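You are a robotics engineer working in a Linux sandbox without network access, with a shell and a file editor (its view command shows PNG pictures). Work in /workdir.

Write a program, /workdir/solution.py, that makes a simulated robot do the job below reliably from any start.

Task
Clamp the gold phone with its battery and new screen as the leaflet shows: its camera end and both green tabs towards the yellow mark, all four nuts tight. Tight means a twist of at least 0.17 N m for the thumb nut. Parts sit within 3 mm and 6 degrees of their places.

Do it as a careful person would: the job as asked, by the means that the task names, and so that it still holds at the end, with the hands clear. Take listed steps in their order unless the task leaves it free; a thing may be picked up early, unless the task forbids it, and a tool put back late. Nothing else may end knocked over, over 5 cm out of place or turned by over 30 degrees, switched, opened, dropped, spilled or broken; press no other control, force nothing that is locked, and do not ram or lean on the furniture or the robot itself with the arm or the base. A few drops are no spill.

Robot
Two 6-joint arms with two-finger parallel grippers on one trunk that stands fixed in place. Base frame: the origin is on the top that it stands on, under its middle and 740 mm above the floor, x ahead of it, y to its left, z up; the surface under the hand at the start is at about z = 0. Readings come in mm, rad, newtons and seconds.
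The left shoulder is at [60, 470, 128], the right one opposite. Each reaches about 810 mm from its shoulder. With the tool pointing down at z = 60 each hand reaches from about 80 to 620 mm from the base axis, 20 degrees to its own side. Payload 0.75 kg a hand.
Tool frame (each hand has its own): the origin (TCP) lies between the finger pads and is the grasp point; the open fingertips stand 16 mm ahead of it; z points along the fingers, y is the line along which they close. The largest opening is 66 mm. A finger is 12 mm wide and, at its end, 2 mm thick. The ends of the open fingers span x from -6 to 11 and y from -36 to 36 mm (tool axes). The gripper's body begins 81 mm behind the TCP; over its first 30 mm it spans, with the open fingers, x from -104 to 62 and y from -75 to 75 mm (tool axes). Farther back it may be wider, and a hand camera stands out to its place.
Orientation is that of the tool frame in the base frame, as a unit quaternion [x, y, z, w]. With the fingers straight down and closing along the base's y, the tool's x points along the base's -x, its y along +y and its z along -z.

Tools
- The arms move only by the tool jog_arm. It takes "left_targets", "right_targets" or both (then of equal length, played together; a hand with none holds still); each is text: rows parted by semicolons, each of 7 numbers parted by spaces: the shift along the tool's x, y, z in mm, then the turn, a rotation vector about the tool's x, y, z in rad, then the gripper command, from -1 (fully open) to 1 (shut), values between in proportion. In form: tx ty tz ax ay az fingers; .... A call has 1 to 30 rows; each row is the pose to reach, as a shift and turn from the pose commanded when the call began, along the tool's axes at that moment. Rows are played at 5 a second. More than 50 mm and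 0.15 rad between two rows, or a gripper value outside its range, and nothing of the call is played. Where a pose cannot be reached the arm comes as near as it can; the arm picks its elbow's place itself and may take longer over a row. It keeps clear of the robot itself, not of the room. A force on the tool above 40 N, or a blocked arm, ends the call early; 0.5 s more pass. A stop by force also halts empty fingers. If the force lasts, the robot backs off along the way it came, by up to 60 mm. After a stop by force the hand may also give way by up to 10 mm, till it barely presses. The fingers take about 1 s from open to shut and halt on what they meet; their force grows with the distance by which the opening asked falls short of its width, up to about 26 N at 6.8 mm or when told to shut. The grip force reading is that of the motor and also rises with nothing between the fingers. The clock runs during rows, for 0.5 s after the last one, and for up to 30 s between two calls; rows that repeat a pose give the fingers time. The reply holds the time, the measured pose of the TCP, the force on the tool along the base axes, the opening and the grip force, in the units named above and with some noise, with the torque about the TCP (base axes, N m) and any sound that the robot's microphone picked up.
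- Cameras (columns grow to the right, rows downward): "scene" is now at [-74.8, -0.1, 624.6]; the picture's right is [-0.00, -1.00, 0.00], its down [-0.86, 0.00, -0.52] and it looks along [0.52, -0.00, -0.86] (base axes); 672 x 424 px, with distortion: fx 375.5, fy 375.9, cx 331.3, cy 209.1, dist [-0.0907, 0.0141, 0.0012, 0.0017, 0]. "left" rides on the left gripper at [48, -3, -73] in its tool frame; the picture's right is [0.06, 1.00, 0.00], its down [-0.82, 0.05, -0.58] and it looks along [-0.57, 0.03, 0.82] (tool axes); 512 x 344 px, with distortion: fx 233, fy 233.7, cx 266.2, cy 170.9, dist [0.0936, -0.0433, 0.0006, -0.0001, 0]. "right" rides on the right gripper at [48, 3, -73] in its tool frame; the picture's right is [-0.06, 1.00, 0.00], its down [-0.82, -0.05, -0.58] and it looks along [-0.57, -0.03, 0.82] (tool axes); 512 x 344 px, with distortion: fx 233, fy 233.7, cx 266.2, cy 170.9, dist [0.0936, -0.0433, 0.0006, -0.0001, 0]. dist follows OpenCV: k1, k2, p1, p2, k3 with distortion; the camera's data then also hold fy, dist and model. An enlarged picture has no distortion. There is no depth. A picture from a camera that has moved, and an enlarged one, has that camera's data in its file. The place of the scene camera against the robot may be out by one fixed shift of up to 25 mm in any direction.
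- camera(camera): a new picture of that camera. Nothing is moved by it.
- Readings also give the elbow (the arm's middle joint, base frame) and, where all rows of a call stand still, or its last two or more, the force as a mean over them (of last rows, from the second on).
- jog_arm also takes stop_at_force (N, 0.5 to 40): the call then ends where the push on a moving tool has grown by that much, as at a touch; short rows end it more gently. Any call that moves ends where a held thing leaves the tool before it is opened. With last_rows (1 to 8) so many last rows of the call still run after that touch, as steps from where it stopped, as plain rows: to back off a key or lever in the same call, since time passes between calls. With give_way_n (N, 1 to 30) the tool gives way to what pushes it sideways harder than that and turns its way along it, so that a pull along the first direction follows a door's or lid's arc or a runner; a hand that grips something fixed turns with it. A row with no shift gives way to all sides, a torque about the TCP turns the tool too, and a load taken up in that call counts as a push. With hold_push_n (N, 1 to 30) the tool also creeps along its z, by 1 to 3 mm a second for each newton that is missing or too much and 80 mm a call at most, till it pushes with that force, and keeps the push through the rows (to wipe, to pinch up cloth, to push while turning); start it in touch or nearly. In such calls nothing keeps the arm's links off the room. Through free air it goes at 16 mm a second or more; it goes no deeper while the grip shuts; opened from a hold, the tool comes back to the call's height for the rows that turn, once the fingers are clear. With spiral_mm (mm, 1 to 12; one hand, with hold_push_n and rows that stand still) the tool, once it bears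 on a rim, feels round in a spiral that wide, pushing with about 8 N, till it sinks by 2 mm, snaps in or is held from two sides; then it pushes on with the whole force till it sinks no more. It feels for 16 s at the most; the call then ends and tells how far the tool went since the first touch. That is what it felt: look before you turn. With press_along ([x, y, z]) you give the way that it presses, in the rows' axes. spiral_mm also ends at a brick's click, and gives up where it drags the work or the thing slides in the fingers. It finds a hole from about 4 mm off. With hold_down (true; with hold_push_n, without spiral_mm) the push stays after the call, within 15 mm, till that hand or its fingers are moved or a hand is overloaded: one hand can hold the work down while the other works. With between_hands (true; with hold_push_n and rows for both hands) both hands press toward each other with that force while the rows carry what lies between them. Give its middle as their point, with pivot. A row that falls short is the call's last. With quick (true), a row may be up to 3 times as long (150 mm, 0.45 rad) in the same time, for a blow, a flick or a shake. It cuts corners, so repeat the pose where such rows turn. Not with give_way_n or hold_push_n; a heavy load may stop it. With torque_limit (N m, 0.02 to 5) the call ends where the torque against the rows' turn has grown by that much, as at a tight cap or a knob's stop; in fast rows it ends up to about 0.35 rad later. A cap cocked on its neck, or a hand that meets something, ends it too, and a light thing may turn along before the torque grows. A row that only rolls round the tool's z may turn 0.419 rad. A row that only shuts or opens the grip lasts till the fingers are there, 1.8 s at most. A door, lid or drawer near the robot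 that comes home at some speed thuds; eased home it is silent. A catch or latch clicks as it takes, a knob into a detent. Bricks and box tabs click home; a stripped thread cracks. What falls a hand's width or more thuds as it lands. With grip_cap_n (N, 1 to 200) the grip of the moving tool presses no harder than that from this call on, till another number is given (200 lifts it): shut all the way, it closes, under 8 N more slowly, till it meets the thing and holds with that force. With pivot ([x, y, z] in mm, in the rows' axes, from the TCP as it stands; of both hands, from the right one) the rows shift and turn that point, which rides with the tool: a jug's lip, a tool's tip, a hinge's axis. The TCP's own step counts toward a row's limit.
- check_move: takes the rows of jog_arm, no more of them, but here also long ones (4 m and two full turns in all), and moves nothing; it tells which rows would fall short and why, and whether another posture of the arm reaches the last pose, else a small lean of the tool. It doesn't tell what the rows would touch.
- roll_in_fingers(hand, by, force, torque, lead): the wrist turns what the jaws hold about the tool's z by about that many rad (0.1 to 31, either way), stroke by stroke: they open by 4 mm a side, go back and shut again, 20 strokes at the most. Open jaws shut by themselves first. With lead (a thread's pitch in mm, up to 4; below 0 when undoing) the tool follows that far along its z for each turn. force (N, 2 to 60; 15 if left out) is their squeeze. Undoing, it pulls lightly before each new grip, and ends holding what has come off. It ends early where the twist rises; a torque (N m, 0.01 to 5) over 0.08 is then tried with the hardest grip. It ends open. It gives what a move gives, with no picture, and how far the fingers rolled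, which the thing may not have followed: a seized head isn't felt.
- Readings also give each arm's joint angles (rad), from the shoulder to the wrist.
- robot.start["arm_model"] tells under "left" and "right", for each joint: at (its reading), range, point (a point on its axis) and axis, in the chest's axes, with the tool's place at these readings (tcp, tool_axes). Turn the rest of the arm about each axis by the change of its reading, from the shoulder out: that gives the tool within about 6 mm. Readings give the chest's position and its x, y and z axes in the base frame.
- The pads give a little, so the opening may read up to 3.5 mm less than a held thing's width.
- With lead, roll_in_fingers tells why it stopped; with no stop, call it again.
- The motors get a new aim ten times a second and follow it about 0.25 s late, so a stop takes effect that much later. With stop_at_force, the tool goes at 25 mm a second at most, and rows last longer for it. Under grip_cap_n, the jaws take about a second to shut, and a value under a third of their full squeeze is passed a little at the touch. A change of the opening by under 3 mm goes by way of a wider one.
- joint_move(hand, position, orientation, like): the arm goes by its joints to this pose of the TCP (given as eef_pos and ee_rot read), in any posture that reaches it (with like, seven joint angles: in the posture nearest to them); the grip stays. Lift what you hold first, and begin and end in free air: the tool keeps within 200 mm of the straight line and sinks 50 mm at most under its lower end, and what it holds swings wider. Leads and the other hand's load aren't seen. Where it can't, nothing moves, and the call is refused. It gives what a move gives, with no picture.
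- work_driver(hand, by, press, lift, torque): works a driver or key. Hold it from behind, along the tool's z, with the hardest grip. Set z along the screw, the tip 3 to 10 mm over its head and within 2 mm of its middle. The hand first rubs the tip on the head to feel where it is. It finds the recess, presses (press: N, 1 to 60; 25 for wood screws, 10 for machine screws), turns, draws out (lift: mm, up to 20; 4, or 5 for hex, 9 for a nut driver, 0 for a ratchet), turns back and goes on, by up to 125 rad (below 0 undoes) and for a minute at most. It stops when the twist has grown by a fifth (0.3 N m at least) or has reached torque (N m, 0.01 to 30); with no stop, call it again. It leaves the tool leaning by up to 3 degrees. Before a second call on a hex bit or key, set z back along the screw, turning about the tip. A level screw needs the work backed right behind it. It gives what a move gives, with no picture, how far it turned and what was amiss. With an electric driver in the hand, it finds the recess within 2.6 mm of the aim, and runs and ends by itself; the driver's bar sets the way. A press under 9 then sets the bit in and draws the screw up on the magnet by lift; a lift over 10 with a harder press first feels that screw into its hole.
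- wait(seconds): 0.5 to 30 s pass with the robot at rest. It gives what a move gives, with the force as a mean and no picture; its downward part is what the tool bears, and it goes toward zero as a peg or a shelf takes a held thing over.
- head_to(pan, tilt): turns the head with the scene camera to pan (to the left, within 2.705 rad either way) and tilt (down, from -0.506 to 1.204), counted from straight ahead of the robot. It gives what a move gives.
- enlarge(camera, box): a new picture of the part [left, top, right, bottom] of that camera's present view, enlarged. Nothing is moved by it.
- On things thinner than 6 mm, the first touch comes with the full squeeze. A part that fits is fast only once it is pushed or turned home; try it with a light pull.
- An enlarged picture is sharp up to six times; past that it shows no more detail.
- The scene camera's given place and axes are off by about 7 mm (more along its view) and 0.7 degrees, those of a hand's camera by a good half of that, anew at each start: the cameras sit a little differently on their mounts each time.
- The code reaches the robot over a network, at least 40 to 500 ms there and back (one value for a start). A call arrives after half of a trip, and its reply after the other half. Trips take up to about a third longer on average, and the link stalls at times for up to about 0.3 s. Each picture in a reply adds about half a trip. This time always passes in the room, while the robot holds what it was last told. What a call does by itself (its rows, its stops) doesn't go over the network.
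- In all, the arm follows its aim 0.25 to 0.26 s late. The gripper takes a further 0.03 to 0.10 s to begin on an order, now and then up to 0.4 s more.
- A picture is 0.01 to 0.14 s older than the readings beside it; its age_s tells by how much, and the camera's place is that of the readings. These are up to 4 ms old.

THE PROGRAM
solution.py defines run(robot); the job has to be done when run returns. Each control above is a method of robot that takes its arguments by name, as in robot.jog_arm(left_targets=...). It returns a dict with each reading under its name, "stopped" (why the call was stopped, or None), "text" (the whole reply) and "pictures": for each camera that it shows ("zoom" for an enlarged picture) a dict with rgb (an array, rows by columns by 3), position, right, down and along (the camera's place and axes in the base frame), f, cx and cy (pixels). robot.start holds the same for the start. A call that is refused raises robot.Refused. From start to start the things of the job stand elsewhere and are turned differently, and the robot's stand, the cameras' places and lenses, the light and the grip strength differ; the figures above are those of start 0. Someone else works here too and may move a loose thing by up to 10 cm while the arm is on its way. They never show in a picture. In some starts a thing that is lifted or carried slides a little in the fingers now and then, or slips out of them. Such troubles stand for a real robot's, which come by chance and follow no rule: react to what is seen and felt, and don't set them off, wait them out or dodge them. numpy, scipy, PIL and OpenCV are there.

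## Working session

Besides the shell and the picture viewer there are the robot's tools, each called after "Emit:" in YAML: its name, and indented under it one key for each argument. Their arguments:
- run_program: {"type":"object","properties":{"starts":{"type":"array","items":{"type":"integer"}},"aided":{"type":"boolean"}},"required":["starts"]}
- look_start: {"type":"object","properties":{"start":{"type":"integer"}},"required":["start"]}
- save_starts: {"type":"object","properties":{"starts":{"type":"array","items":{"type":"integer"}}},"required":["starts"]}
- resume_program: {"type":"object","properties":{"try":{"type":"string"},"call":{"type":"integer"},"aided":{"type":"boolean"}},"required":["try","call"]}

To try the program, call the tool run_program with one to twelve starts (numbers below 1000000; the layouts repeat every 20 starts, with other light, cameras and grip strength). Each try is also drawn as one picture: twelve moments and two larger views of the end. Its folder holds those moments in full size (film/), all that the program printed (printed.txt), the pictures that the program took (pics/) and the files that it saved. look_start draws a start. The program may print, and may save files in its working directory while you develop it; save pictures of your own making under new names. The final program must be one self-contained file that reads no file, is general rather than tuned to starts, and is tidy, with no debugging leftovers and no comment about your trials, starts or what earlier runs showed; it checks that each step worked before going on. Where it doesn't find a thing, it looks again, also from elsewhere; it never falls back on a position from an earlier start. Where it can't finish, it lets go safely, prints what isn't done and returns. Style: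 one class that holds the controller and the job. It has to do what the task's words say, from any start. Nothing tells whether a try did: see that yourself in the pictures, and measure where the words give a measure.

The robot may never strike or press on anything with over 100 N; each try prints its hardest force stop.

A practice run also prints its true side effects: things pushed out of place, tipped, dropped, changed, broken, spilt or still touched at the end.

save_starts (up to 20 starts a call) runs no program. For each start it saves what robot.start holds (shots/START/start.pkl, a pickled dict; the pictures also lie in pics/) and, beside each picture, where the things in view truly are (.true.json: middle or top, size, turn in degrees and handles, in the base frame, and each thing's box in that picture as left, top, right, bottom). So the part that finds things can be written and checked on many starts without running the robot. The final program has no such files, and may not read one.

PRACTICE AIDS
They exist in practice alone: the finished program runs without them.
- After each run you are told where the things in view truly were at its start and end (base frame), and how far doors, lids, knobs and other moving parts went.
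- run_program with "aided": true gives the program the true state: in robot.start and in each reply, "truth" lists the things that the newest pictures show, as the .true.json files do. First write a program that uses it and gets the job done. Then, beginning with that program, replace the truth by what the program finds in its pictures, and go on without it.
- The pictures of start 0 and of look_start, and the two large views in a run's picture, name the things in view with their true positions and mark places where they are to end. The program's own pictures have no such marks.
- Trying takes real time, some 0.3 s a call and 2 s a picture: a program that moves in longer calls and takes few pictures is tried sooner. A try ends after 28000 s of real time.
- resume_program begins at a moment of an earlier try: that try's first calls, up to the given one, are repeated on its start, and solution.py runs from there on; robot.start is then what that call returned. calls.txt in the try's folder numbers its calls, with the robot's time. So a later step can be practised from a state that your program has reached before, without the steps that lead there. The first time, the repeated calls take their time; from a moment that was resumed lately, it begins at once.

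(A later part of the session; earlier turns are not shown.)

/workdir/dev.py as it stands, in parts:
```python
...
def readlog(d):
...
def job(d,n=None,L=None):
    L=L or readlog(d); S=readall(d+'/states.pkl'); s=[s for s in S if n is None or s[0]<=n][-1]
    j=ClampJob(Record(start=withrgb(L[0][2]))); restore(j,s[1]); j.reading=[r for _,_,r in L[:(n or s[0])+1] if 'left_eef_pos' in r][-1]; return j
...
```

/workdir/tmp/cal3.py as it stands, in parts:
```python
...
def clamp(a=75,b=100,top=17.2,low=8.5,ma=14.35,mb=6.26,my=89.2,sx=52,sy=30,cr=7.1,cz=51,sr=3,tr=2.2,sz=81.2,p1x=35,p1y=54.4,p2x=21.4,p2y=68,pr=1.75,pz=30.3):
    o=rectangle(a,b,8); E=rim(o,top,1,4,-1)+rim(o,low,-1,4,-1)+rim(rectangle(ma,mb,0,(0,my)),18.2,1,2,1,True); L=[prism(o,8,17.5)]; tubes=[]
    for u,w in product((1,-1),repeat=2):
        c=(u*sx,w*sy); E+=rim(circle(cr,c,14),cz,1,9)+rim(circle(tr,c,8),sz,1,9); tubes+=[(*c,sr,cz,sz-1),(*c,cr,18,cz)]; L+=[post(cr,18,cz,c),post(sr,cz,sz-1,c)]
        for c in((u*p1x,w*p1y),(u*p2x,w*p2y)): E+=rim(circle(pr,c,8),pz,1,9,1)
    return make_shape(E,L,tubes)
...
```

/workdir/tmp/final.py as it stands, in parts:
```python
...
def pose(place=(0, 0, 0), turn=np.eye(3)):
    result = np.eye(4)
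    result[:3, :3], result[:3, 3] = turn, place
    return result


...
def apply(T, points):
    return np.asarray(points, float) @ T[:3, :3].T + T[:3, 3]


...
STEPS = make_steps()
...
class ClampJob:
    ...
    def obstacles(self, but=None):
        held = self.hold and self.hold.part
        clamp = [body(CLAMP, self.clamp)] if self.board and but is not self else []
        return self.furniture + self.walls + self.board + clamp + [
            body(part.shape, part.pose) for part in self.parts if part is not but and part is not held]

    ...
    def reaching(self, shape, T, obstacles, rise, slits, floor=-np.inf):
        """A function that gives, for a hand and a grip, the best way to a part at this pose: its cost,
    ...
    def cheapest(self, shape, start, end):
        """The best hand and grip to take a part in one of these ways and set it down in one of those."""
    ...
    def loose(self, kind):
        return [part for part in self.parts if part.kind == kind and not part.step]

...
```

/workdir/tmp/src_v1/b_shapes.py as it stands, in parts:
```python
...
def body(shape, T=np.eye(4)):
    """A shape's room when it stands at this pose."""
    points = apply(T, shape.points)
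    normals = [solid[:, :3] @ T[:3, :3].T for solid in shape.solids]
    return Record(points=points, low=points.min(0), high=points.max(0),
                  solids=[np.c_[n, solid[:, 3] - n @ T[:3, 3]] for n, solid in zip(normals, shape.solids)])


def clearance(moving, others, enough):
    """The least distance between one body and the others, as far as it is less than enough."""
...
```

View /workdir/tmp/a.png

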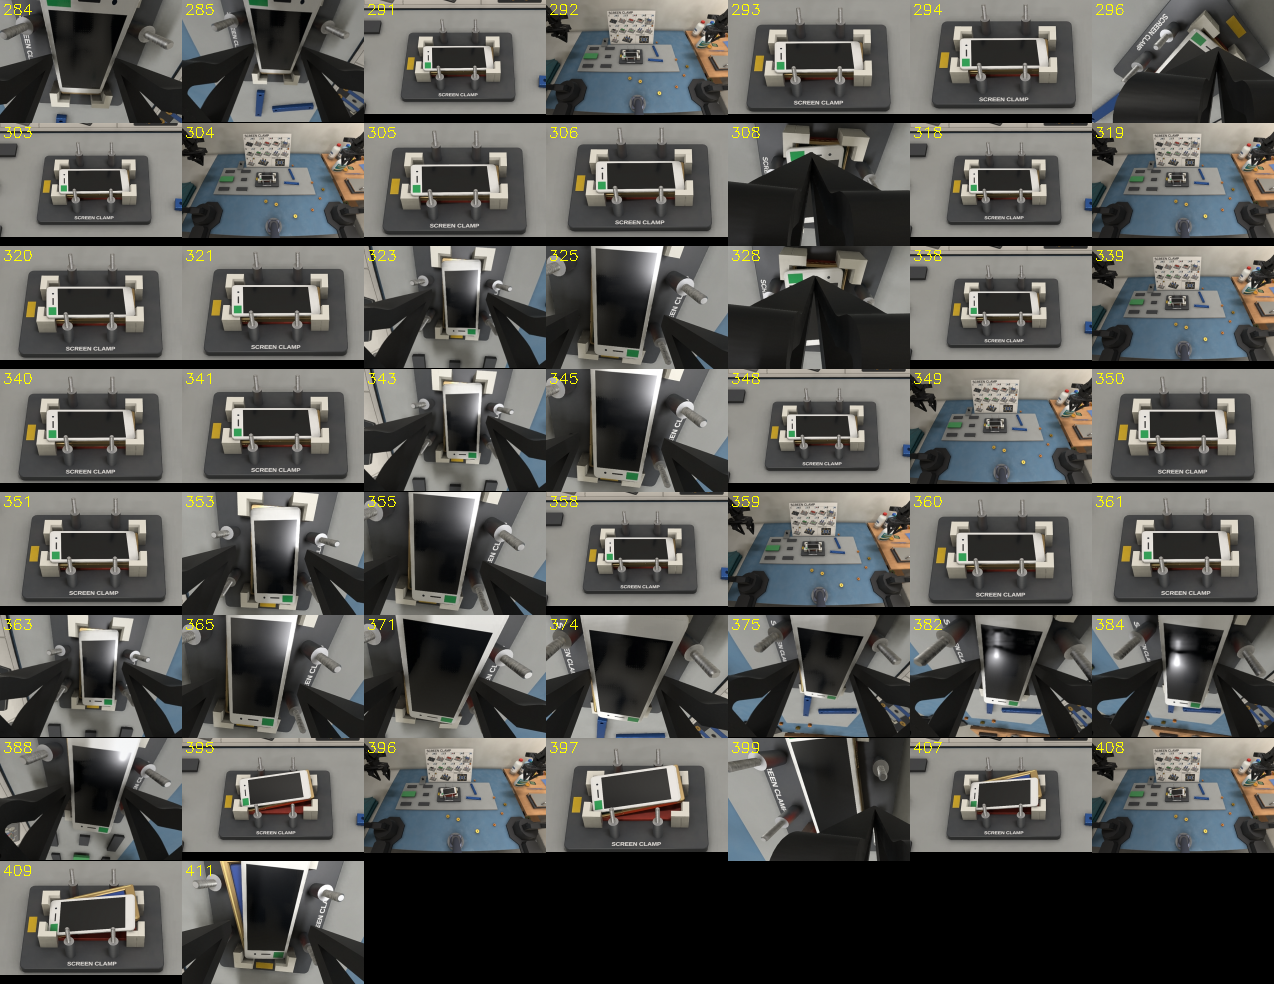

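```bash
cd /workdir && cat src/exp11.py; cat > tmp/r4.py <<'E'
from dev import *
d='runs/034_start136'; L=readlog(d)
for n in (294,306,325):
    j=job(d,n,L); part=j.loose('new screen')[0]; step=STEPS[7]; sh=part.shape
    print(n,apply(part.pose,sh.middle),part.pose[:3,2],'pen',clearance(body(sh,part.pose),j.obstacles(part),3))
    start=j.reaching(sh,part.pose,j.obstacles(part),25,(12,7))
    for name,ob in (('with',j.obstacles()),('without',j.obstacles(part))):
        seat=j.reaching(sh,j.clamp@step.seat,ob,step.entry+5,(6,),j.clamp[2,3]+step.floor)
        m=j.cheapest(sh,start,seat); print('  ',name,m.cost)
for n in (321,323,343,345,363,365):
    j=job(d,n,L); part=j.loose('new screen')[0]
    print(n,apply(part.pose,sh.middle),'pen',clearance(body(sh,part.pose),j.obstacles(part),3))
E
python3 -m tmp.r4; sed -n '/^def make_shape/,/^def clearance/p;/^def height_above/,/^def /p' src/b_shapes.py
```

```text
try: START=int(os.getcwd().split('start')[-1])
except ValueError: START=0
rng=np.random.default_rng(START)
TODROP={k for k in range(20) if rng.random()<(0.55 if 4<=k<=9 else 0.12 if k<4 else 0.25 if k<16 else 0.5)}
_seat=ClampJob.seat
def seat(j,move,step):
    k=[s is step for s in STEPS].index(True)
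    if k in TODROP:
        TODROP.discard(k); hand=move.hand
        target=j.near(hand,raised(j.clamp@step.seat@move.leave.spin@inverse(j.hold.pose),step.entry+14))
        if HANDS[hand=='left'] not in j.parked: j.park(HANDS[hand=='left'])
        path=j.route(hand,target,14); j.trim=np.zeros(3)
        if path:
            R=rng.uniform(0,1)**2*60
            n=next((i for i,q in enumerate(path) if np.hypot(*(j.tool(hand,q)-target)[:2,3])<=R+2),len(path)-1)
            j.lead(hand,path[:n+1],rest=False)
            j.opening[hand]=min(j.hold.width+12,66)
            note(j,'DROP',k,(j.tool(hand)@j.hold.pose)[:3,3].round())
            j.lead(hand,(path[n+1:]+path[-1:]*2)[:2],rest=False)
            raise Setback('dropped')
    _seat(j,move,step)
ClampJob.seat=seat
CAP=2000
def main(j):
    try:
        j.get_ready()
        for k in range(20):
            try: j.carry_out(STEPS[k],STARTED if k>15 else IN_PLACE,9)
            except Setback as e:
                note(j,'GAVE UP',e)
                if k<16: break
                j.let_go()
    except Setback as e: note(j,'GAVE UP',e)
294 [-7.33  0.25 44.78] [ 0.06 -0.1   0.99] pen -2.575415260793296
   with inf
   without 0.5336678367328573
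306 [-7.33  0.25 44.78] [ 0.06 -0.1   0.99] pen -2.5798198835740607
   with inf
   without 0.5317858820659063
325 [-3.32 -1.47 43.01] [ 0.08 -0.09  0.99] pen -2.441055781024815
   with inf
   without 4.80961585802769
321 [ 4.22  3.71 30.26] pen -3.90364977987603
323 [-2.31 -1.37 29.7 ] pen -5.077324145604024
343 [-2.49 -1.17 29.58] pen -4.70389188770735
345 [-3.45 -9.62 22.22] pen -2.4798552501019984
363 [-3.28 -1.1  29.56] pen -5.2038268663967315
365 [-3.28 -1.1  29.56] pen -5.2038268663967315
def make_shape(lumps, edges=(), tubes=(), spots=(), step=6, **more):
    """lumps: the corners of its convex pieces; tubes: its round walls; spots: marks that tell its
    sides apart, each a point, a plain point on the same face, the face's way up and a colour."""
    points = np.vstack([wire_frame(lump, step) for lump in lumps])
    return Record(solids=[np.unique(ConvexHull(lump).equations.round(5), axis=0) for lump in lumps],
                  points=points, middle=(points.min(0) + points.max(0)) / 2,
                  edges=np.array(edges).reshape(-1, 13), tubes=tubes, spots=spots, **more)


def body(shape, T=np.eye(4)):
    """A shape's room when it stands at this pose."""
    points = apply(T, shape.points)
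    normals = [solid[:, :3] @ T[:3, :3].T for solid in shape.solids]
    return Record(points=points, low=points.min(0), high=points.max(0),
                  solids=[np.c_[n, solid[:, 3] - n @ T[:3, 3]] for n, solid in zip(normals, shape.solids)])


def clearance(moving, others, enough):
def height_above(points, bodies):
    """How far the points can sink together before one of them meets the table or a body."""
    least = points[:, 2].min()
    for other in bodies:
        if (points.min(0) < other.high)[:2].all() and (other.low < points.max(0))[:2].all():
            for solid in other.solids:
                enter, leave = passage(points, -UP, solid, -0.5)
                least = min(least, enter[enter < leave].min(initial=np.inf) - 0.5)
    return least


def finger_corner(gap, side, front, outer, height):
```

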